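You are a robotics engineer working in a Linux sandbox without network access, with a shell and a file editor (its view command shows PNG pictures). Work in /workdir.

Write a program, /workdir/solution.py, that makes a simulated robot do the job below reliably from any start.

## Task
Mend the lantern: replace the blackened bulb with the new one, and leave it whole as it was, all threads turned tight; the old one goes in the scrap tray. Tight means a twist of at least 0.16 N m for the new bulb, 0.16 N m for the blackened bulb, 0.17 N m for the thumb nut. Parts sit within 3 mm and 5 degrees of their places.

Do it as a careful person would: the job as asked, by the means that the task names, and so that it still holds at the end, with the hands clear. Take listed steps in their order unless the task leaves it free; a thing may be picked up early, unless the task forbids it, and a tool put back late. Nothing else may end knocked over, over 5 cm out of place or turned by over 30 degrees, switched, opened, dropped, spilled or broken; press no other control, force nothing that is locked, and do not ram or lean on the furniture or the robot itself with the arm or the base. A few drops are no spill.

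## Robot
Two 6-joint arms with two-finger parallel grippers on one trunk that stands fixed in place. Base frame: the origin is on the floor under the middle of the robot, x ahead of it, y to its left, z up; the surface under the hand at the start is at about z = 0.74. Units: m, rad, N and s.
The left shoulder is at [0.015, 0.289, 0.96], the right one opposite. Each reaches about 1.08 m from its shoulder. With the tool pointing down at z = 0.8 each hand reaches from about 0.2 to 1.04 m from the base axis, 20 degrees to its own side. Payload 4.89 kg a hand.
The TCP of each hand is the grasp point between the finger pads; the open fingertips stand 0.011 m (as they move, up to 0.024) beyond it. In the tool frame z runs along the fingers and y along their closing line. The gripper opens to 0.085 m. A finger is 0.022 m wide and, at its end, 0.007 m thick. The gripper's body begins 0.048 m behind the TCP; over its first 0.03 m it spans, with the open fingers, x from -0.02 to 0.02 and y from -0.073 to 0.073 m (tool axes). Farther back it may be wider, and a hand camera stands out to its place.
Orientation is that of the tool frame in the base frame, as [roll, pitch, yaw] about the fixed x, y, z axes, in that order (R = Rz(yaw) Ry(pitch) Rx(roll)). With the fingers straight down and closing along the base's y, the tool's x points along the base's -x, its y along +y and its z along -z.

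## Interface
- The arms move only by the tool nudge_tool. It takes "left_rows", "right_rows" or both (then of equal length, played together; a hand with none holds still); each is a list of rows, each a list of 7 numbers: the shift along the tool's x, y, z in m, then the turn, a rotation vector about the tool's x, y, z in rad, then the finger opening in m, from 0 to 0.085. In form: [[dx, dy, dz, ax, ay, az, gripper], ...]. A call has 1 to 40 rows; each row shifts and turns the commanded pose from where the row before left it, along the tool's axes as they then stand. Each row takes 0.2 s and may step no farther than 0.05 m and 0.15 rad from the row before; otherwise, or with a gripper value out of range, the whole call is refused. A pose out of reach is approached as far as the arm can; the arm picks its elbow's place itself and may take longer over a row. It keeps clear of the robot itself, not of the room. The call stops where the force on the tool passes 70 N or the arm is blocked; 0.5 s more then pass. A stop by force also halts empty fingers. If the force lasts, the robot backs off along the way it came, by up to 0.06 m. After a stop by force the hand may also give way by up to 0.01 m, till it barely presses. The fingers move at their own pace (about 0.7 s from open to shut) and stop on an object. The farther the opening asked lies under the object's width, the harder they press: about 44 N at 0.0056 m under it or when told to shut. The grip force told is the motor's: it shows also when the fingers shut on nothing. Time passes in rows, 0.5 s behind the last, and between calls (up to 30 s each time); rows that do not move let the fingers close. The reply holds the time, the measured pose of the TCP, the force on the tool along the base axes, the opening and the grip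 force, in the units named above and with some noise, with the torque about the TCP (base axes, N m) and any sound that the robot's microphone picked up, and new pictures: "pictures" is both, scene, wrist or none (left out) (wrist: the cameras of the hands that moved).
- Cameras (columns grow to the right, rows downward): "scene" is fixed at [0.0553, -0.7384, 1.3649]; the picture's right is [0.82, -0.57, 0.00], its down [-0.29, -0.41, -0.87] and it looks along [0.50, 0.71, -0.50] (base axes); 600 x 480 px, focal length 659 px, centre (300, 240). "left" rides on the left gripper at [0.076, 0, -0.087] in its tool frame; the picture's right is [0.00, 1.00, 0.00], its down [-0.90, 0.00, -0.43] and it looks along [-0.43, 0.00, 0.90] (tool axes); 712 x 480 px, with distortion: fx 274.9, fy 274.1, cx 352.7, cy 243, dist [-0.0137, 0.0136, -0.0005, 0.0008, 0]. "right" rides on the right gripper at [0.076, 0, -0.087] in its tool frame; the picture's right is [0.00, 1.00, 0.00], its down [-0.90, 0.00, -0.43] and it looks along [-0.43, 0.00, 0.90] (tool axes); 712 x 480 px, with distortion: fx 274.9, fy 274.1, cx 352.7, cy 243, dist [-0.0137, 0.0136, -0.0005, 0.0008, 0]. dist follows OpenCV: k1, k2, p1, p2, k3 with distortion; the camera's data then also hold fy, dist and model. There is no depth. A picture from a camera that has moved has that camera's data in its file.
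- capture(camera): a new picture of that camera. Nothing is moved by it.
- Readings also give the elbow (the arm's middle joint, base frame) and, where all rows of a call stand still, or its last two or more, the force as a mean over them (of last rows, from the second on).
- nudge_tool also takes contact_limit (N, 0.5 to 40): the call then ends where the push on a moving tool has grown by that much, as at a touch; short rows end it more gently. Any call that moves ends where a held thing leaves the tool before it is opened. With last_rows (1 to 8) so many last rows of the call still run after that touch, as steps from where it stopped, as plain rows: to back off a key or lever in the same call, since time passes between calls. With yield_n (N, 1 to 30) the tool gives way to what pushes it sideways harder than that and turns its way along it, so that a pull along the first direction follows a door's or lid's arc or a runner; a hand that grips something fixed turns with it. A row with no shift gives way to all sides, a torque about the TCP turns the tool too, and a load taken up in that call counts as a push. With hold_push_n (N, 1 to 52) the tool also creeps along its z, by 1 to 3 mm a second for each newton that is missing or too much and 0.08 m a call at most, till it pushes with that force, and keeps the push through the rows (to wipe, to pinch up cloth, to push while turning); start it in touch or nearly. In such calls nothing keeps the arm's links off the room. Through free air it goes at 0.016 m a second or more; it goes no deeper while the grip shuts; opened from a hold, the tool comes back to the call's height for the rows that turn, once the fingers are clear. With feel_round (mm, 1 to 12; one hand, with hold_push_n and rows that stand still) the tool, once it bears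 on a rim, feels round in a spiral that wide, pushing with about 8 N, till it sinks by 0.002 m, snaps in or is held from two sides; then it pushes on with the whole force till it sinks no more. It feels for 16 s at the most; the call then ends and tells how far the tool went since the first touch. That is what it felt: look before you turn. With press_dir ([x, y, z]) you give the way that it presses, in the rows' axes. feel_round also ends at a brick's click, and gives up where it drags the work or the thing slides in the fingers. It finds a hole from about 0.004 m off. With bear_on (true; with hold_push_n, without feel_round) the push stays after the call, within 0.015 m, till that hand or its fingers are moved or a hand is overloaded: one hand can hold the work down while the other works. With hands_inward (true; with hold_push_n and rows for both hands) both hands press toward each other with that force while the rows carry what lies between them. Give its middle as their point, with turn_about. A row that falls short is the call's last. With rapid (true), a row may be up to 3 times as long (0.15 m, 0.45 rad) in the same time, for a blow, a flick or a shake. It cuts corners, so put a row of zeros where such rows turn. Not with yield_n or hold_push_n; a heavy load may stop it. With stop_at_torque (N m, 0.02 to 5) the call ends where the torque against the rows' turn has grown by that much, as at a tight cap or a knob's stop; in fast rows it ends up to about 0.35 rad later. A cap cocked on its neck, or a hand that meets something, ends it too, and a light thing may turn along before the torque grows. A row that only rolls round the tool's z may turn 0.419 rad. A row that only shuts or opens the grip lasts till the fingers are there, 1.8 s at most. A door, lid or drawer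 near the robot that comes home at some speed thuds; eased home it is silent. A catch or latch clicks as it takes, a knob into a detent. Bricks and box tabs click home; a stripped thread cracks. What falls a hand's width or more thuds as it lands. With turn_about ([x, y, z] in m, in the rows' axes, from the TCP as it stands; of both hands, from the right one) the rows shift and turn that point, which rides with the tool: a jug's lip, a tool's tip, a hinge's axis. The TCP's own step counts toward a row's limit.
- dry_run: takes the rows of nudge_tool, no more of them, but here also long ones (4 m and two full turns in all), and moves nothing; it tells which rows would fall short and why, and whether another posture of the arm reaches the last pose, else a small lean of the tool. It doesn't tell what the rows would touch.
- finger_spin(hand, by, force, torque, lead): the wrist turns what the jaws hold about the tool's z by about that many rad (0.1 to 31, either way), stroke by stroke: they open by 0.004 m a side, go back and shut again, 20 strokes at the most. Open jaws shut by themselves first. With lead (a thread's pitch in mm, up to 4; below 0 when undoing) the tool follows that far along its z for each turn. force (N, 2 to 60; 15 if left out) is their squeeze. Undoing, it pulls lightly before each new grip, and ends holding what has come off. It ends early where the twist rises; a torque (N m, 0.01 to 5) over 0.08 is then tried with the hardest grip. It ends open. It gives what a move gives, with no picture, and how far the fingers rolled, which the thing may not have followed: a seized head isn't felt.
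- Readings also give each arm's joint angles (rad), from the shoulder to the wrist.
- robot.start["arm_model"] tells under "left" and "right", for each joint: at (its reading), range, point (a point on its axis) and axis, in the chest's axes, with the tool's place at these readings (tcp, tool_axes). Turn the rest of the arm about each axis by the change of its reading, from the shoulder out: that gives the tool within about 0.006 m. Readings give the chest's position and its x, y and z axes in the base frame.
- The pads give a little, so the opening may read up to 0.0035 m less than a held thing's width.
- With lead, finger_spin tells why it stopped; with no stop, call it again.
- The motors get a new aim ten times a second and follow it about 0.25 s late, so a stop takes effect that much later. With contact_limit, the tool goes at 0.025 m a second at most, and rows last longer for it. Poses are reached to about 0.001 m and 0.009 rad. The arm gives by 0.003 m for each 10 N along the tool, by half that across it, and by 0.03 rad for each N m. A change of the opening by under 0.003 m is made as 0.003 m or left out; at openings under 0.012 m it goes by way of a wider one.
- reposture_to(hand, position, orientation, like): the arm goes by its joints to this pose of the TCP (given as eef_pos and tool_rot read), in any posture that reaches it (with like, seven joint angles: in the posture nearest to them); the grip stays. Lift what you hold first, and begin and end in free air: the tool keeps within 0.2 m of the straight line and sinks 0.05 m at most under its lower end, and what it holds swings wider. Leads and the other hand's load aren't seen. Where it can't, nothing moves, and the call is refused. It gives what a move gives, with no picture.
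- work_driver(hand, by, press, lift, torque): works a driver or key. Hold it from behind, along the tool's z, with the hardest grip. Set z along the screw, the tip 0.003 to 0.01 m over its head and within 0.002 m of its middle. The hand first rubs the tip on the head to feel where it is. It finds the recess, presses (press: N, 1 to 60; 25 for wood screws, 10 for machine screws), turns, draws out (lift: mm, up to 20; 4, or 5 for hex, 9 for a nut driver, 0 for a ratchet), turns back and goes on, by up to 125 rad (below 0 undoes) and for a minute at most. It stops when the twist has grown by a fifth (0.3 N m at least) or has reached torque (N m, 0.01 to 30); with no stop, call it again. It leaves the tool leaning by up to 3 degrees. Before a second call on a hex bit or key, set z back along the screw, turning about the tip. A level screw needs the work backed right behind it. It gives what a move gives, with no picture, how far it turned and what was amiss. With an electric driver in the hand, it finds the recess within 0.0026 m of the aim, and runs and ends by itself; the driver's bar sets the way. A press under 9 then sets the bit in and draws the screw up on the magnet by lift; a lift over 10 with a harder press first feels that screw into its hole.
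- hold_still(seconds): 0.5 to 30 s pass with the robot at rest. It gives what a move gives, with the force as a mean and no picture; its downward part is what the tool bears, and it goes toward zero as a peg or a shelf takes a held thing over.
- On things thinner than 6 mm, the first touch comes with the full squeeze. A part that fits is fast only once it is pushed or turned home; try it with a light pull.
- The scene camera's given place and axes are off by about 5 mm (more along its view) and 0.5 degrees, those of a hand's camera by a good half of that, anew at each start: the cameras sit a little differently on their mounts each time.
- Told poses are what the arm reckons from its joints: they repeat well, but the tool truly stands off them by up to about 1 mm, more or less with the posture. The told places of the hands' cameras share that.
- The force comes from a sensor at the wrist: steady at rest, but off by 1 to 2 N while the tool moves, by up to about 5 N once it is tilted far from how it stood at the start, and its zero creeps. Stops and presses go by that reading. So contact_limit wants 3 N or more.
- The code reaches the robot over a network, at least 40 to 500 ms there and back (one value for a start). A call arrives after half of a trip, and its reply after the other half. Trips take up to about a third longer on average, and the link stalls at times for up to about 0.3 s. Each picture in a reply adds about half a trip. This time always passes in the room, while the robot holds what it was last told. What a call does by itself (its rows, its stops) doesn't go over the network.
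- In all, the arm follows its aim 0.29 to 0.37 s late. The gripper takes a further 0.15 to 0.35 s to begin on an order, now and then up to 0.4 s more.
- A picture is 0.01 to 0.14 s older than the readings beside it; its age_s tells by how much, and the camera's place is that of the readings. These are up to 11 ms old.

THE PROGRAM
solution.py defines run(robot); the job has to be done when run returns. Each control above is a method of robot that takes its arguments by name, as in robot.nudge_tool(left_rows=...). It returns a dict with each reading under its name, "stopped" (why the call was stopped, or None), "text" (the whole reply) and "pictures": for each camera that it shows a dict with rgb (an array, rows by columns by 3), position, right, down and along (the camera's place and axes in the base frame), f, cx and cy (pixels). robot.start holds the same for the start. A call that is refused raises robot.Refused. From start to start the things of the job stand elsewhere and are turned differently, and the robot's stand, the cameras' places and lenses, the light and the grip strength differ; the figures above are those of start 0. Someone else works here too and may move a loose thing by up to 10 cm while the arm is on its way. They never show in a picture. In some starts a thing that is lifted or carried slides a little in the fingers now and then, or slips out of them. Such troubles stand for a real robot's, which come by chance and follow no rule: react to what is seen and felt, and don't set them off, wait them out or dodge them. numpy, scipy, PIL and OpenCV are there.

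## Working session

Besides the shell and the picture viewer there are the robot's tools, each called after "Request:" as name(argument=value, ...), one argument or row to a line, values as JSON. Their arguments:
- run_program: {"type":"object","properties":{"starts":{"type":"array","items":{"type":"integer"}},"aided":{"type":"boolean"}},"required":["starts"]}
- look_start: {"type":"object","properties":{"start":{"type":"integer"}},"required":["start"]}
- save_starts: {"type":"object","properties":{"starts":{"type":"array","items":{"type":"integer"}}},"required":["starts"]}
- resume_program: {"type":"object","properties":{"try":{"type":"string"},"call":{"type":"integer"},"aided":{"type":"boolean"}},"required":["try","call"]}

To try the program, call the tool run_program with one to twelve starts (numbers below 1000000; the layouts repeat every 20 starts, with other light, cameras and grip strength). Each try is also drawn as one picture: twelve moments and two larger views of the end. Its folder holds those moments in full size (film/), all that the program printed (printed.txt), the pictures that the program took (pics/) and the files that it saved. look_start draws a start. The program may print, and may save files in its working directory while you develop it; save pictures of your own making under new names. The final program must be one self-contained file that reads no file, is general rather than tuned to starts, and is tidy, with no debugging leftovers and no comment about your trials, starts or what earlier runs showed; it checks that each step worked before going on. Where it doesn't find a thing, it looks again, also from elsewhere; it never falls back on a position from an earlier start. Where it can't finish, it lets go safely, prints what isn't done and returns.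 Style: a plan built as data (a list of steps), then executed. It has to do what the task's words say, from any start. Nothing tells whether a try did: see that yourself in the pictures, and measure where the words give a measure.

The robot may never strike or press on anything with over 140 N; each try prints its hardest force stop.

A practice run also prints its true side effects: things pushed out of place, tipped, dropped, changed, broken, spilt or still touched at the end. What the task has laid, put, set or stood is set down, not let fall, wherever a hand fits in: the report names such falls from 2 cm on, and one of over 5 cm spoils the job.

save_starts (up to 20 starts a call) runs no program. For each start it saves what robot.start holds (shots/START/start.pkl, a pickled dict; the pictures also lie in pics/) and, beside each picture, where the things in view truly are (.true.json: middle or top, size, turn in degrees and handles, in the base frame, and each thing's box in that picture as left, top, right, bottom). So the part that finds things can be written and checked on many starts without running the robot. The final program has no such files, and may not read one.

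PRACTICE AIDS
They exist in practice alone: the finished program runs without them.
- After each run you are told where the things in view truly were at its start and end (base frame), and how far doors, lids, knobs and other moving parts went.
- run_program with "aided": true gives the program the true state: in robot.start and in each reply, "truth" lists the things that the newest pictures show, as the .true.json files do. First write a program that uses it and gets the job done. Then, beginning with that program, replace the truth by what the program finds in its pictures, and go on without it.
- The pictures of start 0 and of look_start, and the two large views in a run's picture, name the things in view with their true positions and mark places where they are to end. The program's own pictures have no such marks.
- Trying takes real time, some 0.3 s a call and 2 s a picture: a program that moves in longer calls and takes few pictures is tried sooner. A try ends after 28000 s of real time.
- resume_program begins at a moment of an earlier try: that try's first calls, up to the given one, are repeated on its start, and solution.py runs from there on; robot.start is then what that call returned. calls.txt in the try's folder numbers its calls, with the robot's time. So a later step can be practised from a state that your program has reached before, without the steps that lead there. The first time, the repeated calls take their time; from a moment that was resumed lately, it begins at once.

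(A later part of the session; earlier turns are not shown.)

Request:
run_program(
  starts=[48,23,21],
  aided=true,
)

```text
start 48: the program ran to its end; ended at 266 s after 133 calls; force stops 1, the hardest at 70 N; side effects: none; picture: runs/014_start48/film.png
truly, at the start (base frame, m): caged glass middle [0.663, 0.09, 0.824], turned -90.0 degrees; new bulb middle [0.49, 0.072, 0.781], turned -70.0 degrees; thumb nut middle [0.663, 0.152, 0.782], turned -90.0 degrees; thumb nut middle [0.663, 0.028, 0.782], turned -90.0 degrees; blackened bulb middle [0.663, 0.09, 0.807], turned -90.0 degrees; scrap tray top [0.628, -0.08, 0.744], turned 90.0 degrees; scrap tray middle [0.628, -0.08, 0.757], turned -90.0 degrees; brown mailer right inner wall middle [0.593, 0.417, 0.741], turned to 0.0 degrees (shut 90.0, open 0.0); green bus bar middle [0.688, -0.205, 0.747], turned 0.0 degrees; brown bus bar middle [0.688, -0.245, 0.747], turned 0.0 degrees; brown mailer right wall top middle [0.593, 0.454, 0.741], turned to 0.0 degrees (shut 90.0, open 0.0); blue bus bar middle [0.688, -0.285, 0.747], turned 0.0 degrees; socket lid middle [0.772, 0.395, 0.794], turned to -0.0 degrees (shut 0.0, open 115.0); strip gland middle [0.628, -0.337, 0.752], turned -180.0 degrees; brown mailer right outer wall middle [0.593, 0.492, 0.741], turned to -0.0 degrees (shut 90.0, open 0.0); brown mailer right front ear middle [0.506, 0.506, 0.741], turned to -0.0 degrees (shut 90.0, open 0.0)
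truly, at the end (base frame, m): caged glass middle [0.663, 0.09, 0.824], turned -90.0 degrees; new bulb middle [0.49, 0.072, 0.781], turned -70.0 degrees; thumb nut middle [0.661, 0.184, 0.747], turned -30.0 degrees; thumb nut middle [0.663, 0.028, 0.782], turned -90.0 degrees; blackened bulb middle [0.663, 0.09, 0.807], turned -90.0 degrees; scrap tray top [0.628, -0.08, 0.744], turned 90.0 degrees; bulb holder middle [0.5, 0.044, 0.75], turned -70.0 degrees; socket lid middle [0.772, 0.395, 0.794], turned to -0.0 degrees (shut 0.0, open 115.0); green sample socket middle [0.768, 0.395, 0.768], turned -90.0 degrees; brown mailer right inner wall middle [0.593, 0.417, 0.741], turned to 0.0 degrees (shut 90.0, open 0.0); scrap tray middle [0.628, -0.08, 0.757], turned -90.0 degrees; lantern leaflet middle [0.954, 0.138, 0.873], turned -80.0 degrees; brown mailer right wall top middle [0.593, 0.454, 0.741], turned to 0.0 degrees (shut 90.0, open 0.0); brown mailer right outer wall middle [0.593, 0.492, 0.741], turned to -0.0 degrees (shut 90.0, open 0.0); brown mailer right back ear middle [0.68, 0.506, 0.741], turned to 0.0 degrees (shut 90.0, open 0.0); brown mailer right lid wing middle [0.768, 0.512, 0.741], turned to 0.0 degrees (shut 90.0, open 0.0)
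truly, parts that move: brown mailer right inner wall turns from 90 (shut) to 0 (open) degrees: 0 at the start, 0 to 0 on the way, 0 at the end; brown mailer right wall top turns from 90 (shut) to 0 (open) degrees: 0 at the start, 0 to 0 on the way, 0 at the end; socket lid turns from 0 (shut) to 115 (open) degrees: -0 at the start, -0 to -0 on the way, -0 at the end; brown mailer right outer wall turns from 90 (shut) to 0 (open) degrees: -0 at the start, -0 to -0 on the way, -0 at the end; brown mailer right front ear turns from 90 (shut) to 0 (open) degrees: -0 at the start, -0 to -0 on the way, -0 at the end; brown mailer right back ear turns from 90 (shut) to 0 (open) degrees: 0 at the start, 0 to 0 on the way, 0 at the end; brown mailer right lid wing turns from 90 (shut) to 0 (open) degrees: 0 at the start, 0 to 0 on the way, 0 at the end
 raise Trouble(why)
<run_path>.Trouble: stopped in row 2 (left hand): the force on the tool passed its limit at 70 N (the readings are from after the stop); the commanded pose is now the measured one

start 23: the program ran to its end; ended at 615 s after 309 calls; force stops 0; side effects: cl burnt was dropped, not set down; picture: runs/014_start23/film.png
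truly, at the start (base frame, m): caged glass middle [0.613, -0.06, 0.824], turned -90.0 degrees; new bulb middle [0.479, 0.027, 0.781], turned -80.0 degrees; thumb nut middle [0.613, 0.002, 0.782], turned -90.0 degrees; thumb nut middle [0.613, -0.122, 0.782], turned -90.0 degrees; blackened bulb middle [0.613, -0.06, 0.807], turned -90.0 degrees; scrap tray top [0.578, -0.23, 0.744], turned 90.0 degrees; socket lid middle [0.722, 0.245, 0.794], turned to -0.0 degrees (shut 0.0, open 115.0); brown mailer right inner wall middle [0.543, 0.267, 0.741], turned to 0.0 degrees (shut 90.0, open 0.0); brown mailer right wall top middle [0.543, 0.304, 0.741], turned to 0.0 degrees (shut 90.0, open 0.0); bulb holder middle [0.484, -0.002, 0.75], turned -80.0 degrees; scrap tray middle [0.578, -0.23, 0.757], turned -90.0 degrees; green sample socket middle [0.718, 0.245, 0.768], turned -90.0 degrees; brown mailer right outer wall middle [0.543, 0.342, 0.741], turned to -0.0 degrees (shut 90.0, open 0.0); brown mailer right front ear middle [0.456, 0.356, 0.741], turned to -0.0 degrees (shut 90.0, open 0.0); green bus bar middle [0.638, -0.355, 0.747], turned 0.0 degrees; brown mailer right back ear middle [0.63, 0.356, 0.741], turned to 0.0 degrees (shut 90.0, open 0.0)
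truly, at the end (base frame, m): caged glass middle [0.467, 0.109, 0.774], turned -74.0 degrees; new bulb middle [0.467, -0.083, 0.777], turned -175.0 degrees; thumb nut middle [0.431, -0.082, 0.747], turned 39.0 degrees; thumb nut middle [0.47, -0.173, 0.749], turned -92.0 degrees; blackened bulb middle [0.611, 0.137, 0.777], turned 80.0 degrees; scrap tray top [0.578, -0.23, 0.744], turned 90.0 degrees; bulb holder middle [0.484, -0.002, 0.75], turned -80.0 degrees; scrap tray middle [0.578, -0.23, 0.757], turned -90.0 degrees; brown mailer right outer wall middle [0.543, 0.342, 0.741], turned to -0.0 degrees (shut 90.0, open 0.0); brown mailer middle [0.543, 0.47, 0.741], turned -90.0 degrees; brown mailer right back ear middle [0.63, 0.356, 0.741], turned to 0.0 degrees (shut 90.0, open 0.0); brown mailer right wall top middle [0.543, 0.304, 0.741], turned to 0.0 degrees (shut 90.0, open 0.0); brown mailer right front ear middle [0.456, 0.356, 0.741], turned to -0.0 degrees (shut 90.0, open 0.0); brown mailer back wall middle [0.632, 0.47, 0.741], turned to -0.0 degrees (shut 90.0, open 0.0); brown mailer front wall middle [0.455, 0.47, 0.741], turned to 0.0 degrees (shut 90.0, open 0.0); socket lid middle [0.722, 0.245, 0.794], turned to -0.0 degrees (shut 0.0, open 115.0)
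truly, parts that move: socket lid turns from 0 (shut) to 115 (open) degrees: -0 at the start, -0 to -0 on the way, -0 at the end; brown mailer right inner wall turns from 90 (shut) to 0 (open) degrees: 0 at the start, 0 to 0 on the way, 0 at the end; brown mailer right wall top turns from 90 (shut) to 0 (open) degrees: 0 at the start, 0 to 0 on the way, 0 at the end; brown mailer right outer wall turns from 90 (shut) to 0 (open) degrees: -0 at the start, -0 to -0 on the way, -0 at the end; brown mailer right front ear turns from 90 (shut) to 0 (open) degrees: -0 at the start, -0 to -0 on the way, -0 at the end; brown mailer right back ear turns from 90 (shut) to 0 (open) degrees: 0 at the start, 0 to 0 on the way, 0 at the end; brown mailer back wall turns from 90 (shut) to 0 (open) degrees: -0 at the start, -0 to -0 on the way, -0 at the end; brown mailer front wall turns from 90 (shut) to 0 (open) degrees: 0 at the start, 0 to 0 on the way, 0 at the end

start 21: the program ran to its end; ended at 684 s after 326 calls; force stops 0; side effects: cl burnt was dropped, not set down; picture: runs/014_start21/film.png
truly, at the start (base frame, m): caged glass middle [0.713, 0.14, 0.824], turned -90.0 degrees; new bulb middle [0.608, 0.276, 0.781], turned -81.0 degrees; thumb nut middle [0.713, 0.202, 0.782], turned -90.0 degrees; thumb nut middle [0.713, 0.078, 0.782], turned -90.0 degrees; blackened bulb middle [0.713, 0.14, 0.807], turned -90.0 degrees; scrap tray top [0.678, -0.03, 0.744], turned 90.0 degrees; bulb holder middle [0.613, 0.246, 0.75], turned -81.0 degrees; brown mailer right inner wall middle [0.643, 0.467, 0.741], turned to 0.0 degrees (shut 90.0, open 0.0); brown mailer right wall top middle [0.643, 0.504, 0.741], turned to 0.0 degrees (shut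 90.0, open 0.0); scrap tray middle [0.678, -0.03, 0.757], turned -90.0 degrees; brown mailer right front ear middle [0.556, 0.556, 0.741], turned to -0.0 degrees (shut 90.0, open 0.0); brown mailer right outer wall middle [0.643, 0.542, 0.741], turned to -0.0 degrees (shut 90.0, open 0.0); green bus bar middle [0.738, -0.155, 0.747], turned 0.0 degrees; socket lid middle [0.822, 0.445, 0.794], turned to -0.0 degrees (shut 0.0, open 115.0); brown bus bar middle [0.738, -0.195, 0.747], turned 0.0 degrees; strip gland middle [0.678, -0.287, 0.752], turned -180.0 degrees
truly, at the end (base frame, m): caged glass middle [0.604, 0.097, 0.794], turned -91.0 degrees; new bulb middle [0.518, 0.147, 0.76], turned -39.0 degrees; thumb nut middle [0.697, 0.272, 0.752], turned 93.0 degrees; thumb nut middle [0.542, -0.082, 0.747], turned 102.0 degrees; blackened bulb middle [0.707, 0.361, 0.777], turned 77.0 degrees; scrap tray top [0.678, -0.03, 0.744], turned 90.0 degrees; bulb holder middle [0.613, 0.246, 0.75], turned -81.0 degrees; scrap tray middle [0.678, -0.03, 0.757], turned -90.0 degrees; strip gland middle [0.678, -0.287, 0.752], turned -180.0 degrees; terminal block middle [0.673, -0.365, 0.747], turned -90.0 degrees; rocker switch middle [0.673, -0.42, 0.753], turned -90.0 degrees; blue bus bar middle [0.738, -0.235, 0.747], turned 0.0 degrees; brown bus bar middle [0.738, -0.195, 0.747], turned 0.0 degrees; green bus bar middle [0.738, -0.155, 0.747], turned 0.0 degrees; strip base middle [0.768, -0.435, 0.769], turned -90.0 degrees
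truly, parts that move: brown mailer right inner wall turns from 90 (shut) to 0 (open) degrees: 0 at the start, 0 to 0 on the way, 0 at the end; brown mailer right wall top turns from 90 (shut) to 0 (open) degrees: 0 at the start, 0 to 0 on the way, 0 at the end; brown mailer right front ear turns from 90 (shut) to 0 (open) degrees: -0 at the start, -0 to -0 on the way, -0 at the end; brown mailer right outer wall turns from 90 (shut) to 0 (open) degrees: -0 at the start, -0 to -0 on the way, -0 at the end; socket lid turns from 0 (shut) to 115 (open) degrees: -0 at the start, -0 to -0 on the way, -0 at the end; brown mailer right back ear turns from 90 (shut) to 0 (open) degrees: 0 at the start, 0 to 0 on the way, 0 at the end; brown mailer right lid wing turns from 90 (shut) to 0 (open) degrees: 0 at the start, 0 to 0 on the way, 0 at the end; brown mailer back wall turns from 90 (shut) to 0 (open) degrees: -0 at the start, -0 to -0 on the way, -0 at the end
```

```bash
cd /workdir && wc -l src/* && cat src/a_head.py src/b_see.py
```

```text
   74 src/a_head.py
  348 src/b_see.py
  143 src/c_move.py
  128 src/d_thread.py
  465 src/e_job.py
 1158 total
"""Mend the lantern: nuts off, cage off, change the bulb, cage on, nuts on.

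One arm does the whole job and sees with its own hand camera. All lengths are in
metres, angles in radians, and places in the robot's base frame.
"""
import math
from dataclasses import dataclass

import cv2
import numpy as np
from scipy import ndimage
from scipy.optimize import least_squares
from scipy.spatial.transform import Rotation

# Sizes of the things.
BENCH = 0.74
NUT_RADIUS, NUT_BORE, NUT_HEAD, NUT_HEIGHT = 0.012, 0.0033, 0.0085, 0.014
KNOB_RADIUS = 0.011
CAGE_HEIGHT, EAR_THICKNESS, EAR_REACH = 0.108, 0.005, 0.062
GLOBE_RADIUS, GLOBE_OVER_FOOT = 0.0225, 0.0515

# Heights on the whole lantern.
CAGE_SEAT = BENCH + 0.030
NUT_TOP = CAGE_SEAT + EAR_THICKNESS + NUT_HEIGHT
KNOB_TOP = CAGE_SEAT + CAGE_HEIGHT
SOCKET_TOP = CAGE_SEAT + 0.02
GLOBE_IN_SOCKET = CAGE_SEAT + GLOBE_OVER_FOOT
GLOBE_IN_HOLDER = BENCH + 0.004 + GLOBE_OVER_FOOT
TRAY_FLOOR = BENCH + 0.004

# Each colour's shades: log(R/G) and log(B/G) against the bench's, their spreads, and the least brightness.
COLOURS = {
    "bench": [(0.0, 0.0, 0.05, 0.07, 0.40)],
    "tape": [(0.04, -0.32, 0.06, 0.32, 0.50)],
    "red": [(0.86, -0.35, 0.35, 0.45, 0.08), (0.45, -0.02, 0.20, 0.17, 0.45)],
    "brass": [(0.20, -0.78, 0.17, 0.36, 0.12), (0.05, -0.40, 0.15, 0.30, 1.35)],
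    "yellow": [(0.17, -1.60, 0.17, 0.55, 0.20)],
    "white": [(-0.07, 0.11, 0.06, 0.08, 0.55)],
    "dark": [(0.06, 0.06, 0.16, 0.18, 0.05)],
    "wood": [(0.20, -0.24, 0.09, 0.13, 0.20)],
}
# Channel mixes that show one colour and hide its neighbours; they place an edge without bias.
MIXES = {"red": (1.0, -1.0, 0.0), "brass": (-0.28, 1.63, -1.35), "white": (-1.0, 0.0, 1.0),
         "light": (0.5, 0.5, 0.0), "dark": (-0.5, -0.5, 0.0)}

UP = np.array([0.0, 0.0, 1.0])


class Trouble(Exception):
    """A step did not work out."""


def at(place, z):
    """The point at height z over a place."""
    return np.array([place[0], place[1], z], float)


def heading(angle):
    return np.array([math.cos(angle), math.sin(angle), 0.0])


def apart(a, b):
    """Distance between two places, seen from above."""
    return math.hypot(a[0] - b[0], a[1] - b[1])


def wrap(angle, period=2 * math.pi):
    return (angle + period / 2) % period - period / 2



def across(left, right):
    """The yaw at which the fingers close along the line between two places."""
    return math.atan2(right[0] - left[0], left[1] - right[1])

# ---------------------------------------------------------------- seeing

def bench_colour(rgb):
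    """The commonest warm, bright colour in the part of a survey that shows the front of the bench."""
    height, width = rgb.shape[:2]
    middle = rgb[height // 5:height // 2, width // 4:width * 3 // 4]
    pixels = cv2.blur(middle.astype(np.float32), (5, 5))[::3, ::3].reshape(-1, 3) + 1
    tint = np.log(pixels[:, [0, 2]] / pixels[:, [1]])
    warmth = tint[:, 0] - tint[:, 1]
    weights = np.clip((warmth - 0.08) / 0.1, 0, 1) * (warmth < 0.45) * (tint[:, 0] > -0.03) * pixels[:, 1] ** 2
    counts, r, b = np.histogram2d(*tint.T, bins=100, range=[[-0.5, 0.5], [-0.5, 0.5]], weights=weights + 1e-6)
    i, j = np.unravel_index(ndimage.gaussian_filter(counts, 1.5).argmax(), counts.shape)
    near = np.hypot(tint[:, 0] - r[i] - 0.005, tint[:, 1] - b[j] - 0.005) < 0.035
    return np.average(pixels, axis=0, weights=near * weights + 1e-6)


class Camera:
    """A hand camera: its told seat on the tool, the error of that seat, and the bench's colour in it."""

    def __init__(self, picture, tool_position, tool_axes):
        self.seat = (picture["position"] - tool_position) @ tool_axes
        self.axes = np.array([picture[axis] for axis in ("right", "down", "along")]) @ tool_axes
        self.error = np.zeros(6)
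        self.bench_colour = None


class View:
    """A picture, with the geometry to go between its pixels and the room."""

    def __init__(self, picture, camera, tool_position, tool_axes):
        self.picture, self.camera = picture, camera
        self.tool_position, self.tool_axes = tool_position, tool_axes
        if camera.bench_colour is None:
            camera.bench_colour = bench_colour(picture["rgb"])
        self.rgb = (picture["rgb"] / camera.bench_colour).astype(np.float32)
        self._shades = {}

    def pose(self, error=None):
        """The camera's place, and its axes as rows."""
        error = self.camera.error if error is None else error
        axes = Rotation.from_rotvec(error[3:]).as_matrix() @ self.camera.axes @ self.tool_axes.T
        return self.tool_position + self.tool_axes @ (self.camera.seat + error[:3]), axes

    @property
    def eye(self):
        return self.pose()[0]

    def project(self, points, error=None):
        eye, axes = self.pose(error)
        local = (np.asarray(points) - eye) @ axes.T
        depth = np.maximum(local[..., 2], 1e-3)
        x, y = np.clip(local[..., 0] / depth, -2, 2), np.clip(local[..., 1] / depth, -2, 2)
        k1, k2, p1, p2, k3 = self.picture.get("dist", np.zeros(5))
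        rr = x * x + y * y
        gain = 1 + rr * (k1 + rr * (k2 + rr * k3))
        u = x * gain + 2 * p1 * x * y + p2 * (rr + 2 * x * x)
        v = y * gain + p1 * (rr + 2 * y * y) + 2 * p2 * x * y
        f = self.picture["f"]
        return np.stack([f * u + self.picture["cx"], self.picture.get("fy", f) * v + self.picture["cy"]], -1)

    def shows(self, point, radius):
        """Whether a level disc lies wholly in the picture."""
        pixels = self.project(grid(point, radius, radius))
        return bool(((pixels > 2) & (pixels < np.array(self.rgb.shape[1::-1]) - 3)).all())

    def slide(self, point, z):
        """Where the line of sight through a point passes the height z."""
        eye = self.eye
        return eye + (point - eye) * (z - eye[2]) / (point[2] - eye[2])

    def colour(self, name):
        """How well each pixel fits a named colour, from 0 to 1."""
        if name not in self._shades:
            red, green, blue = cv2.split(cv2.GaussianBlur(self.rgb, (0, 0), 0.9) + 0.01)
            fit = self.glare() if name == "brass" else 0 * green
            for r, b, r_spread, b_spread, least in COLOURS[name]:
                off = ((np.log(red / green) - r) / r_spread) ** 2 + ((np.log(blue / green) - b) / b_spread) ** 2
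                fit = np.maximum(fit, np.clip(1.5 - off, 0, 1) * np.clip(4 * green / least - 3, 0, 1))
            self._shades[name] = fit * np.clip((0.62 - green) / 0.15, 0, 1) if name == "dark" else fit
        return self._shades[name]

    def mix(self, name):
        mixed = self.rgb @ np.array(MIXES[name], np.float32)
        return np.maximum(mixed, self.glare()) if name == "brass" else mixed

    def glare(self):
        """Where a lamp's mirror image has washed out the colour, as it does on brass."""
        brightest = min(255.0, 1.55 * float(self.camera.bench_colour[:2].mean()))
        return np.clip((self.picture["rgb"][..., :2].mean(2, dtype=np.float32) / brightest - 0.86) / 0.09, 0, 1)

    def sample(self, image, points):
        """The image's values where a two-dimensional array of points shows; zero out of view."""
        pixels = self.project(points).astype(np.float32)
        return cv2.remap(image.astype(np.float32), pixels[..., 0], pixels[..., 1], cv2.INTER_LINEAR)


def grid(centre, half, step):
    """A level square of points."""
    ticks = np.arange(-half, half + step / 2, step)
    x, y = np.meshgrid(ticks, ticks, indexing="ij")
    return np.stack([x, y, 0 * x], -1) + centre


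def ring_mean(image, inner, outer):
    """The mean over a ring round each cell; radii in cells."""
    ticks = np.arange(-math.ceil(outer), math.ceil(outer) + 1)
    distance = np.hypot(*np.meshgrid(ticks, ticks))
    kernel = ((distance >= inner) & (distance <= outer)).astype(np.float32)
    return cv2.filter2D(image, -1, kernel / kernel.sum(), borderType=cv2.BORDER_CONSTANT)


def triangulate(views, points):
    """The point nearest to the lines of sight through points found in several views."""
    rays = [(point - view.eye) / np.linalg.norm(point - view.eye) for view, point in zip(views, points)]
    flatten = [np.eye(3) - np.outer(ray, ray) for ray in rays]
    return np.linalg.solve(sum(flatten), sum(matrix @ view.eye for matrix, view in zip(flatten, views)))


def find_discs(view, colour, radius, centre, half, least=0.5):
    """Round patches of a colour and size on the level of centre, as (score, point), best first."""
    step = radius / 8
    points = grid(centre, half + 2 * radius, step)
    patch = view.sample(view.colour(colour), points)
    score = ring_mean(patch, 2.5, 7) - ring_mean(patch, 11, 15)
    score = cv2.GaussianBlur(score, (0, 0), 1.0)
    peaks = (score == ndimage.maximum_filter(score, 13)) & (score > least)
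    found = [(float(s), p) for s, p in zip(score[peaks], points[peaks]) if apart(p, centre) < half * 1.42]
    return sorted(found, key=lambda item: -item[0])


def fit_rim(view, colour, centre, radius, depth=0.0, axes=None, use=None, sign=1, reach=0.004):
    """Fit a circle to a coloured thing's outline and return its middle, radius and the share that fits.

    The circle lies level, or along the two given axes. With a depth it is the top of a cylinder
    whose side wall shows too. use(directions) picks the parts of the rim to go by; sign -1 fits a hole.
    """
    axes = np.eye(3)[:2] if axes is None else np.asarray(axes)
    normal = np.cross(axes[0], axes[1])
    angles = np.linspace(0, 2 * math.pi, 72, endpoint=False)
    flat = np.stack([np.cos(angles), np.sin(angles)], 1)
    if use is not None:
        flat = flat[use(flat @ axes)]
    outward, eye = flat @ axes, view.eye
    design = np.column_stack([flat, np.ones(len(flat))])
    fine = view.mix(colour)
    coarse = view.colour(colour) if colour in COLOURS else fine
    centre, share = np.array(centre, float), 0.0
    pixel = max(0.0005, np.linalg.norm(centre - eye) / view.picture["f"])
    for image, span in ((coarse, reach), (coarse, max(reach / 2, 2 * pixel)), (fine, 2.2 * pixel), (fine, 1.8 * pixel)):
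        rim = centre + radius * outward
        if depth:
            lower = rim - depth * normal - eye
            lower = eye + lower * ((centre - eye) @ normal) / (lower @ normal)[:, None]
            rim = np.where((((lower - rim) * outward).sum(1) > 0)[:, None], lower, rim)
        steps = np.linspace(-span - 2 * pixel, span + 2 * pixel, 81)
        pitch = steps[1] - steps[0]
        profiles = view.sample(image, rim[:, None] + steps[None, :, None] * outward[:, None])
        fall = -sign * ndimage.gaussian_filter1d(profiles, 0.7 * pixel / pitch, axis=1, order=1, mode="nearest")
        fall[:, abs(steps) > span] = 0
        offsets, strength = steps[fall.argmax(1)], fall.max(1)
        valid = (strength > 0.25 * np.percentile(strength, 75)) & (abs(offsets) < span - pitch)
        weights, shift = valid.astype(float), np.zeros(3)
        for tolerance in np.geomspace(2 * span, max(1.2 * pixel, span / 3), 6):
            shift = np.linalg.solve(design.T * weights @ design + np.diag([0.1, 0.1, 0.5]), design.T @ (weights * offsets))
            weights = valid * np.clip(1 - ((offsets - design @ shift) / tolerance) ** 2, 0, 1) ** 2
        centre, radius, share = centre + shift[:2] @ axes, radius + shift[2], float(np.mean(weights > 0.2))
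    return centre, radius, share


def find_nut(view, guess, half=0.012):
    """The middle of the top of the nut nearest to a guess, or None."""
    found = find_discs(view, "brass", NUT_RADIUS, guess, half)
    for _, point in sorted(found, key=lambda item: apart(item[1], guess)):
        sight = point - view.eye
        point = point + at(sight, 0) * NUT_HEAD / 2 / abs(sight[2])
        top, radius, share = fit_rim(view, "brass", point, NUT_RADIUS, depth=NUT_HEAD)
        if share > 0.5 and abs(radius - NUT_RADIUS) < 0.0015 and view.shows(top, radius):
            return top
    return None


def find_bore(view, guess, half=0.006):
    """The middle of a loose nut's top, told by the dark mouth of its bore, or None."""
    step = 0.0004
    points = grid(guess, half + NUT_RADIUS, step)
    light = view.sample(view.mix("light"), points)
    face = ring_mean(light, 11, 20)
    uneven = np.sqrt(np.maximum(ring_mean(light ** 2, 11, 20) - face ** 2, 0))
    score = (face - ring_mean(light, 0, 7) - uneven) / (face + 0.05)
    score *= np.linalg.norm(points - guess, axis=-1) < half
    if score.max() < 0.12:
        return None
    mouth, radius, share = fit_rim(view, "light", points.reshape(-1, 3)[score.argmax()], NUT_BORE, sign=-1, reach=0.0012)
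    return mouth if share > 0.6 and abs(radius - NUT_BORE) < 0.0007 else None


def find_knob(view, guess, half=0.012):
    """The middle of the top of the cage's knob, seen from nearly straight above, or None."""
    for _, point in find_discs(view, "red", KNOB_RADIUS, guess, half, least=0.4):
        top, radius, share = fit_rim(view, "red", point, KNOB_RADIUS, depth=0.012)
        if share > 0.4 and abs(radius - KNOB_RADIUS) < 0.002:
            return top
    return None


def find_lantern(view, centre, half):
    """The two nuts of the whole lantern, the left one first, or None.

    Only the real lantern has brass discs of this size and spacing, red ears between them and a knob
    at the right height; the printed ones on the leaflet do not fit.
    """
    discs = find_discs(view, "brass", NUT_RADIUS, at(centre, NUT_TOP), half, least=0.45)[:12]
    best, best_score = None, 0.0
    for score_a, a in discs:
        for score_b, b in discs:
            if a[1] <= b[1] or abs(apart(a, b) - 2 * EAR_REACH) > 0.007:
                continue
            middle = (a + b) / 2
            knob = view.sample(view.colour("red"), grid(at(middle, KNOB_TOP - 0.003), 0.005, 0.001)).mean()
            flanks = [view.sample(view.colour("bench"), grid(at(middle + (nut - middle) * 1.55, BENCH), 0.03, 0.003)).mean()
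                      for nut in (a, b)]
            score = score_a * score_b * knob * min(1.0, 4 * max(flanks))
            if score > max(best_score, 0.15):
                best, best_score = [a, b], score
    return best


def calibrate(camera, sightings, points):
    """Find the mount's error and the true places of fixed points from their pixels in many views.

    sightings are (view, name, pixel); points maps each name to a first guess at its known height.
    Returns the better points and the typical misfit in pixels.
    """
    names = list(points)
    first = np.array([points[name] for name in names])

    def misfit(values):
        error, shifts = values[:6], values[6:].reshape(-1, 3)
        pixels = [view.project(first[names.index(name)] + shifts[names.index(name)], error) - pixel
                  for view, name, pixel in sightings]
        return np.concatenate([np.ravel(pixels) / 0.3, error[:3] / 0.004, error[3:] / 0.008, shifts[:, 2] / 0.0003])

    start = np.concatenate([camera.error, np.zeros(3 * len(names))])
    result = least_squares(misfit, start, loss="soft_l1", f_scale=1.5, x_scale=0.001)
    camera.error = result.x[:6]
    better = {name: at(point, points[name][2]) for name, point in zip(names, first + result.x[6:].reshape(-1, 3))}
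    return better, 0.3 * float(np.sqrt(np.mean(result.fun[:2 * len(sightings)] ** 2)))


def find_ear_holes(view, middle, z, half):
    """The two holes of the cage's ears near a place, or None."""
    step = 0.0005
    points = grid(at(middle, z), EAR_REACH + half + 0.01, step)
    patch = view.sample(view.mix("red"), points)
    ring = ring_mean(patch, 9, 13)
    score = (ring - ring_mean(patch, 0, 6)) / (abs(ring) + 0.03)
    score *= ring_mean(view.sample(view.colour("red"), points), 10, 13) > 0.75
    peaks = (score == ndimage.maximum_filter(score, 15)) & (score > 0.35)
    holes = sorted(zip(score[peaks], points[peaks]), key=lambda item: -item[0])[:40]
    pairs = [(score_a + score_b, a, b) for i, (score_a, a) in enumerate(holes) for score_b, b in holes[:i]
             if abs(apart(a, b) - 2 * EAR_REACH) < 0.008 and apart((a + b) / 2, middle) < half]
    if not pairs:
        return None
    _, a, b = max(pairs, key=lambda item: item[0])
    return [fit_rim(view, "red", hole, 0.0031, sign=-1, reach=0.0016)[0] for hole in (a, b)]


def fit_globe(view, colour, guess):
    """The middle of a bulb's globe, its distance taken from its apparent size, or None."""
    sight = (guess - view.eye) / np.linalg.norm(guess - view.eye)
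    across = np.cross(sight, view.pose()[1][1])
    across /= np.linalg.norm(across)
    neck = sight * sight[2] - UP
    centre, radius, share = fit_rim(view, colour, guess, GLOBE_RADIUS, axes=[across, np.cross(sight, across)],
                                    use=lambda outward: outward @ neck < 0.4, reach=0.007)
    if share < 0.4 or abs(radius - GLOBE_RADIUS) > 0.005:
        return None
    ray = centre - view.eye
    return view.eye + ray * GLOBE_RADIUS / radius * math.hypot(1, radius / np.linalg.norm(ray))


def trace_held_globe(view, guess):
    """The middle of a globe between the fingers, by those arcs of its outline that the pads do not shade."""
    red, green, blue = cv2.split(np.log(cv2.GaussianBlur(view.rgb, (0, 0), 0.9) + 0.05))
    image = np.dstack([green, 5 * (blue - red)])
    angles = np.radians(np.concatenate([np.arange(26, 58, 2), np.arange(124, 156, 2), np.arange(222, 320, 3)]))
    best = np.array(guess, float)
    for span in (0.01, 0.0012):
        ticks = np.linspace(-span, span, 41)
        centres = best + np.stack(np.meshgrid(ticks, 0.0, ticks), -1).reshape(-1, 3) @ view.tool_axes.T
        rays = centres - view.eye
        distance = np.linalg.norm(rays, axis=1, keepdims=True)
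        sideways = np.cross(rays, view.pose()[1][1])
        sideways /= np.linalg.norm(sideways, axis=1, keepdims=True)
        upward = np.cross(rays / distance, sideways)
        outward = sideways[:, None] * np.cos(angles)[:, None] + upward[:, None] * np.sin(angles)[:, None]
        radius = (GLOBE_RADIUS / np.sqrt(1 - (GLOBE_RADIUS / distance) ** 2))[..., None]
        inside, outside = (view.sample(image, centres[:, None] + outward * (radius + gap)) for gap in (-0.0006, 0.0006))
        best = centres[np.sqrt(np.linalg.norm(inside - outside, axis=-1)).mean(1).argmax()]
    return best


def find_new_bulb(view, guess, half):
    """The middle of the new bulb's globe as it stands in its holder, or None."""
    for _, point in find_discs(view, "white", GLOBE_RADIUS, at(guess, GLOBE_IN_HOLDER), half):
        wood = view.sample(view.colour("wood"), grid(at(point, BENCH + 0.02), 0.06, 0.003)).mean()
        globe = fit_globe(view, "white", point) if wood > 0.05 else None
        if globe is not None:
            return view.slide(globe, GLOBE_IN_HOLDER)
    return None


def find_tray(view, guess, half):
    """The middle of the yellow tray's floor, or None."""
    step = 0.002
    points = grid(at(guess, BENCH + 0.03), half + 0.1, step)
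    yellow = ndimage.binary_opening(view.sample(view.colour("yellow"), points) > 0.4, iterations=2)
    labels, count = ndimage.label(ndimage.binary_closing(yellow, iterations=2))
    if not count:
        return None
    cells = np.argwhere(labels == 1 + np.bincount(labels.ravel())[1:].argmax())
    middle, sides, _ = cv2.minAreaRect(cells.astype(np.float32))
    if min(sides) * step < 0.07:
        return None
    return at(points[0, 0] + at(middle, 0) * step, TRAY_FLOOR)


class BenchMap:
    """How far each place of the bench is from anything that is not bare bench."""
    STEP, HALF = 0.004, 0.32

    def __init__(self, view, centre):
        self.points = grid(at(centre, BENCH), self.HALF, self.STEP)
        bare = view.sample(np.maximum(view.colour("bench"), view.colour("tape")), self.points) > 0.3
        taken = ndimage.binary_opening(~bare, np.ones((2, 2)))
        self.room = ndimage.distance_transform_edt(np.pad(~taken, 1))[1:-1, 1:-1] * self.STEP

    def distance(self, place):
        return np.linalg.norm(self.points[..., :2] - np.asarray(place)[:2], axis=-1)

    def reserve(self, place, radius):
        self.room = np.minimum(self.room, self.distance(place) - radius)

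    def room_at(self, offset):
        """The room at an offset from each place."""
        return ndimage.shift(self.room, -offset[:2] / self.STEP, order=1)
```

```bash
cd /workdir && cat src/c_move.py src/d_thread.py
```

```text
# ---------------------------------------------------------------- moving

ROW_SHIFT, ROW_TURN, ROW_ROLL = 0.04, 0.14, 0.418
SHUT, WIDE_OPEN = 0.0, 0.085
FINGERS_DOWN = np.diag([-1.0, 1.0, -1.0])


class Dropped(Trouble):
    """What the hand held is gone."""


def attitude(yaw, lean=(0.0, 0.0, 0.0)):
    """The tool's axes with the fingers down, turned by yaw and then leant by a rotation vector."""
    return Rotation.from_rotvec(lean).as_matrix() @ Rotation.from_euler("z", yaw).as_matrix() @ FINGERS_DOWN


class Hand:
    """One arm with its gripper and camera. At yaw 0 the camera is on the robot's side of the fingers."""

    def __init__(self, robot, side):
        self.robot, self.side = robot, side
        self.reading = robot.start
        self.opening = WIDE_OPEN
        self.camera = Camera(robot.start["pictures"][side], self.position, self.axes)

    def read(self, name):
        return np.array(self.reading[f"{self.side}_{name}"], float)

    @property
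    def position(self):
        return self.read("eef_pos")

    @property
    def axes(self):
        return Rotation.from_euler("xyz", self.read("tool_rot")).as_matrix()

    @property
    def lean(self):
        tip = np.cross(-UP, self.axes[:, 2])
        size = np.linalg.norm(tip)
        return tip * math.atan2(size, -self.axes[2, 2]) / max(size, 1e-9)

    @property
    def yaw(self):
        upright = Rotation.from_rotvec(-self.lean).as_matrix() @ self.axes
        return math.atan2(-upright[1, 0], -upright[0, 0])

    @property
    def width(self):
        return float(self.read("grip_width"))

    @property
    def twist(self):
        """The torque that resists a clockwise turn."""
        return float(self.read("moment")[2])

    def play(self, rows, pictures="none", **options):
        """Run rows; True where a touch or a torque that was asked for ended them."""
        for first in range(0, len(rows), 40):
            part = [[float(value) for value in row] for row in rows[first:first + 40]]
            self.reading = self.robot.nudge_tool(**{f"{self.side}_rows": part}, pictures=pictures, **options)
            self.opening = part[-1][6]
            why = self.reading["stopped"]
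            if not why:
                continue
            if "left the tool" in why or "shut on nothing" in why:
                raise Dropped(why)
            if "as much as was asked" in why or "amount asked" in why or "feel_round" in options:
                return True
            raise Trouble(why)
        return False

    def rows_to(self, position, yaw, lean=(0.0, 0.0, 0.0), step=ROW_SHIFT):
        """Rows along the straight line from the present pose."""
        shift, yaw_0, lean_0, axes = position - self.position, self.yaw, self.lean, self.axes
        turn = math.hypot(yaw - yaw_0, np.linalg.norm(lean - lean_0))
        count = max(1, math.ceil(np.linalg.norm(shift) / step), math.ceil(turn / ROW_TURN))
        rows = []
        for share in np.arange(1, count + 1) / count:
            ahead = attitude(yaw_0 + share * (yaw - yaw_0), lean_0 + share * (lean - lean_0))
            rows.append([*(shift @ axes / count), *Rotation.from_matrix(axes.T @ ahead).as_rotvec(), self.opening])
            axes = ahead
        return rows

    def move(self, position, yaw=None, lean=(0.0, 0.0, 0.0), opening=None, touch=None):
        """Go to a pose; with touch (N), slowly, and True where something was met on the way."""
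        self.opening = self.opening if opening is None else opening
        rows = self.rows_to(position, self.yaw if yaw is None else yaw, np.array(lean))
        met = self.play(rows, contact_limit=touch) if touch else self.play(rows)
        if not met and np.linalg.norm(self.position - position) > 0.012:
            raise Trouble("the hand did not get to where it was sent")
        return met

    def settle(self, position, yaw, lean=(0.0, 0.0, 0.0)):
        """Go to a pose in free air and take out what is left of the error."""
        for _ in range(3):
            self.move(position, yaw, lean)
            if np.linalg.norm(self.position - position) < 0.0003:
                break

    def lower(self, position, force, expected):
        """Go down to a place till something bears; a touch above the expected height is tried twice."""
        if self.move(position, lean=self.lean, touch=force) and self.position[2] > expected:
            self.move(position, lean=self.lean, touch=force)
        return self.position[2] <= expected

    def insert(self, position, mouth):
        """Lower the held part into a fit, feeling round where it stops on a rim; True once it is under the mouth."""
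        if not self.lower(position, 5, mouth):
            note("rim", (self.position - position) * 1000)  #dev
            self.play([push_row(0, SHUT)], hold_push_n=8, feel_round=4)
        note("inserted", (self.position - position) * 1000)  #dev
        return self.position[2] <= mouth and apart(self.position, position) < 0.005

    def travel(self, position, yaw, over, opening=None):
        """Go up to the height over, across, and down to a pose."""
        if self.position[2] < over - 0.005:
            self.move(at(self.position, over), lean=self.lean)
        if position[2] < over - 0.005:
            self.move(at(position, over), yaw, opening=opening)
        self.move(position, yaw, opening=opening)

    def grip(self, opening):
        self.play([[0, 0, 0, 0, 0, 0, opening]])

    def rest(self):
        self.grip(self.opening)

    def look(self):
        self.play([push_row(0, self.opening)], pictures="wrist")
        return View(self.reading["pictures"][self.side], self.camera, self.position, self.axes)


def roll_rows(angle, pitch, opening, fast=True):
    """Rows that turn about the tool's axis, clockwise from above, and follow a thread's pitch."""
    count = max(1, math.ceil(abs(angle) / (ROW_ROLL if fast else ROW_TURN)))
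    return [[0, 0, pitch * angle / count / (2 * math.pi), 0, 0, angle / count, opening]] * count


def push_row(distance, opening):
    return [0, 0, distance, 0, 0, 0, opening]



# ---------------------------------------------------------------- threads

SEATING_TWIST, TIGHT_TWIST, ENOUGH_TWIST = 0.13, 0.28, 0.22
PULL = 0.0022


class Jammed(Trouble):
    """A part stopped turning well above its seat."""


@dataclass
class Thread:
    """A stud or the socket, and how the hand works the part on it."""
    name: str
    axis: np.ndarray    # the hand's place when it grips the seated part
    yaw: float          # the middle of the arc that the hand has room for
    arc: float
    pitch: float
    run: float          # how far the part rises before it comes free
    width: float
    opening: float
    rise: float = 0.0   # how far the part is over its seat now; None where no part is known to be on

    def advance(self, angle):
        """How far a turn moves the part."""
        return angle * self.pitch / (2 * math.pi)

    def start(self, direction):
        """The yaw at which a stroke begins; direction 1 tightens, -1 undoes."""
        return self.yaw + direction * self.arc / 2


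def grip_and_turn(hand, thread, height, direction, angle, fast, after=(), **options):
    """From open jaws: line up with the thread, shut, and make one stroke."""
    rows = hand.rows_to(thread.axis + height * UP, thread.start(direction)) + [push_row(0, SHUT)]
    rows += roll_rows(direction * angle, thread.pitch, SHUT, fast and thread.pitch < 0.002) + list(after)
    stopped = hand.play(rows, **options)
    if abs(hand.width - thread.width) > 0.004:
        thread.rise = None
        raise Trouble(f"the jaws did not close on the {thread.name}")
    return stopped


def let_go_and_return(hand, thread, direction, before=()):
    """Open the jaws and roll back to the start of the arc."""
    back = hand.yaw - thread.start(direction)
    hand.play([*before, push_row(0, thread.opening), *roll_rows(back, 0, thread.opening)])


def unscrew(hand, thread):
    """Turn a part off its thread, stroke by stroke, with a light pull after each; ends holding it."""
    stroke = thread.advance(thread.arc)
    for _ in range(math.ceil(2 * thread.run / stroke)):
        height = float(np.clip(thread.rise - 0.001, 0, thread.run - 0.002))
        grip_and_turn(hand, thread, height, -1, thread.arc, True, after=[push_row(-PULL, SHUT)])
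        thread.rise += stroke
        followed = hand.position[2] - thread.axis[2] - height - stroke > PULL / 2
        if followed and not hand.move(hand.position + 0.004 * UP, touch=5):
            note("off", thread.rise)  #dev
            thread.rise = None
            return
        let_go_and_return(hand, thread, -1, before=[push_row(PULL, SHUT)])
    raise Trouble(f"the {thread.name} does not come off")


def start_thread(hand, thread, seated):
    """Set the held part on its thread and turn it till it holds a pull; seated is the hand's place with it home."""
    hand.settle(seated + (thread.run + 0.015) * UP, thread.start(1))
    if not hand.insert(seated, seated[2] + 1.35 * thread.run):
        raise Trouble(f"the {thread.name} does not go onto its thread")
    for _ in range(math.ceil(3 * math.pi / thread.arc)):
        pivot = (at(thread.axis, hand.position[2]) - hand.position) @ hand.axes
        hand.play([push_row(0.001, SHUT), *roll_rows(thread.arc, thread.pitch, SHUT, False)],
                  stop_at_torque=0.2, turn_about=[float(value) for value in pivot * (np.linalg.norm(pivot) > 0.001)])
        pressed = hand.position[2]
        hand.play([push_row(-0.001 - PULL, SHUT)])
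        caught = hand.position[2] - pressed < PULL / 2
        note("start_thread", pressed - thread.axis[2], hand.position[2] - pressed, caught)  #dev
        let_go_and_return(hand, thread, 1, before=[push_row(PULL, SHUT)])
        if caught:
            thread.rise = thread.run - thread.advance(thread.arc)
            return
        hand.play(hand.rows_to(thread.axis + thread.run * UP, thread.start(1)) + [push_row(0, SHUT)])
    raise Trouble(f"the {thread.name} does not catch its thread")


def tighten(hand, thread, zero, wanted):
    """Go on with the present stroke in small steps; return the greatest twist that was met twice running."""
    twist, met = 0.0, 0.0
    while met < wanted:
        step = float(np.clip((wanted - hand.twist + zero) / 1.5, 0.025, 0.08))
        if hand.yaw - step < thread.start(-1):
            break
        hand.play(roll_rows(step, thread.pitch, SHUT, False))
        met, twist = max(met, min(twist, hand.twist - zero)), hand.twist - zero
        note("tighten", round(twist, 2))  #dev
    return met


def screw_home(hand, thread):
    """Turn a started part down till it is tight; ends with open jaws.

    The strokes are fast, then slow near the seat, and go step by step once the part resists.
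    Where weak jaws slip first, a little less twist has to do.
    """
    wanted, seated = TIGHT_TWIST, False
    while thread.rise > -thread.run:
        zero, near = hand.twist, thread.rise < thread.advance(thread.arc + 2.5)
        stopped = grip_and_turn(hand, thread, max(thread.rise, 0.0), 1, 0.0 if seated else thread.arc, not near,
                                stop_at_torque=SEATING_TWIST if near else TIGHT_TWIST)
        resists = hand.twist - zero > SEATING_TWIST
        twist = tighten(hand, thread, zero, wanted) if seated or stopped else 0.0
        thread.rise -= thread.advance(thread.start(1) - hand.yaw)
        if twist >= wanted:
            hand.grip(thread.opening)
            note("tight", thread.rise, zero, hand.twist)  #dev
            if thread.rise > 0.0015:
                raise Jammed(f"the {thread.name} jams above its seat")
            thread.rise = 0.0
            return
        if seated and twist > SEATING_TWIST:
            wanted = max(ENOUGH_TWIST, wanted - 0.015)
        seated = resists or twist > SEATING_TWIST or thread.rise < -0.0003
        let_go_and_return(hand, thread, 1)
    thread.rise = 0.0
    raise Trouble(f"the {thread.name} does not get tight")
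```

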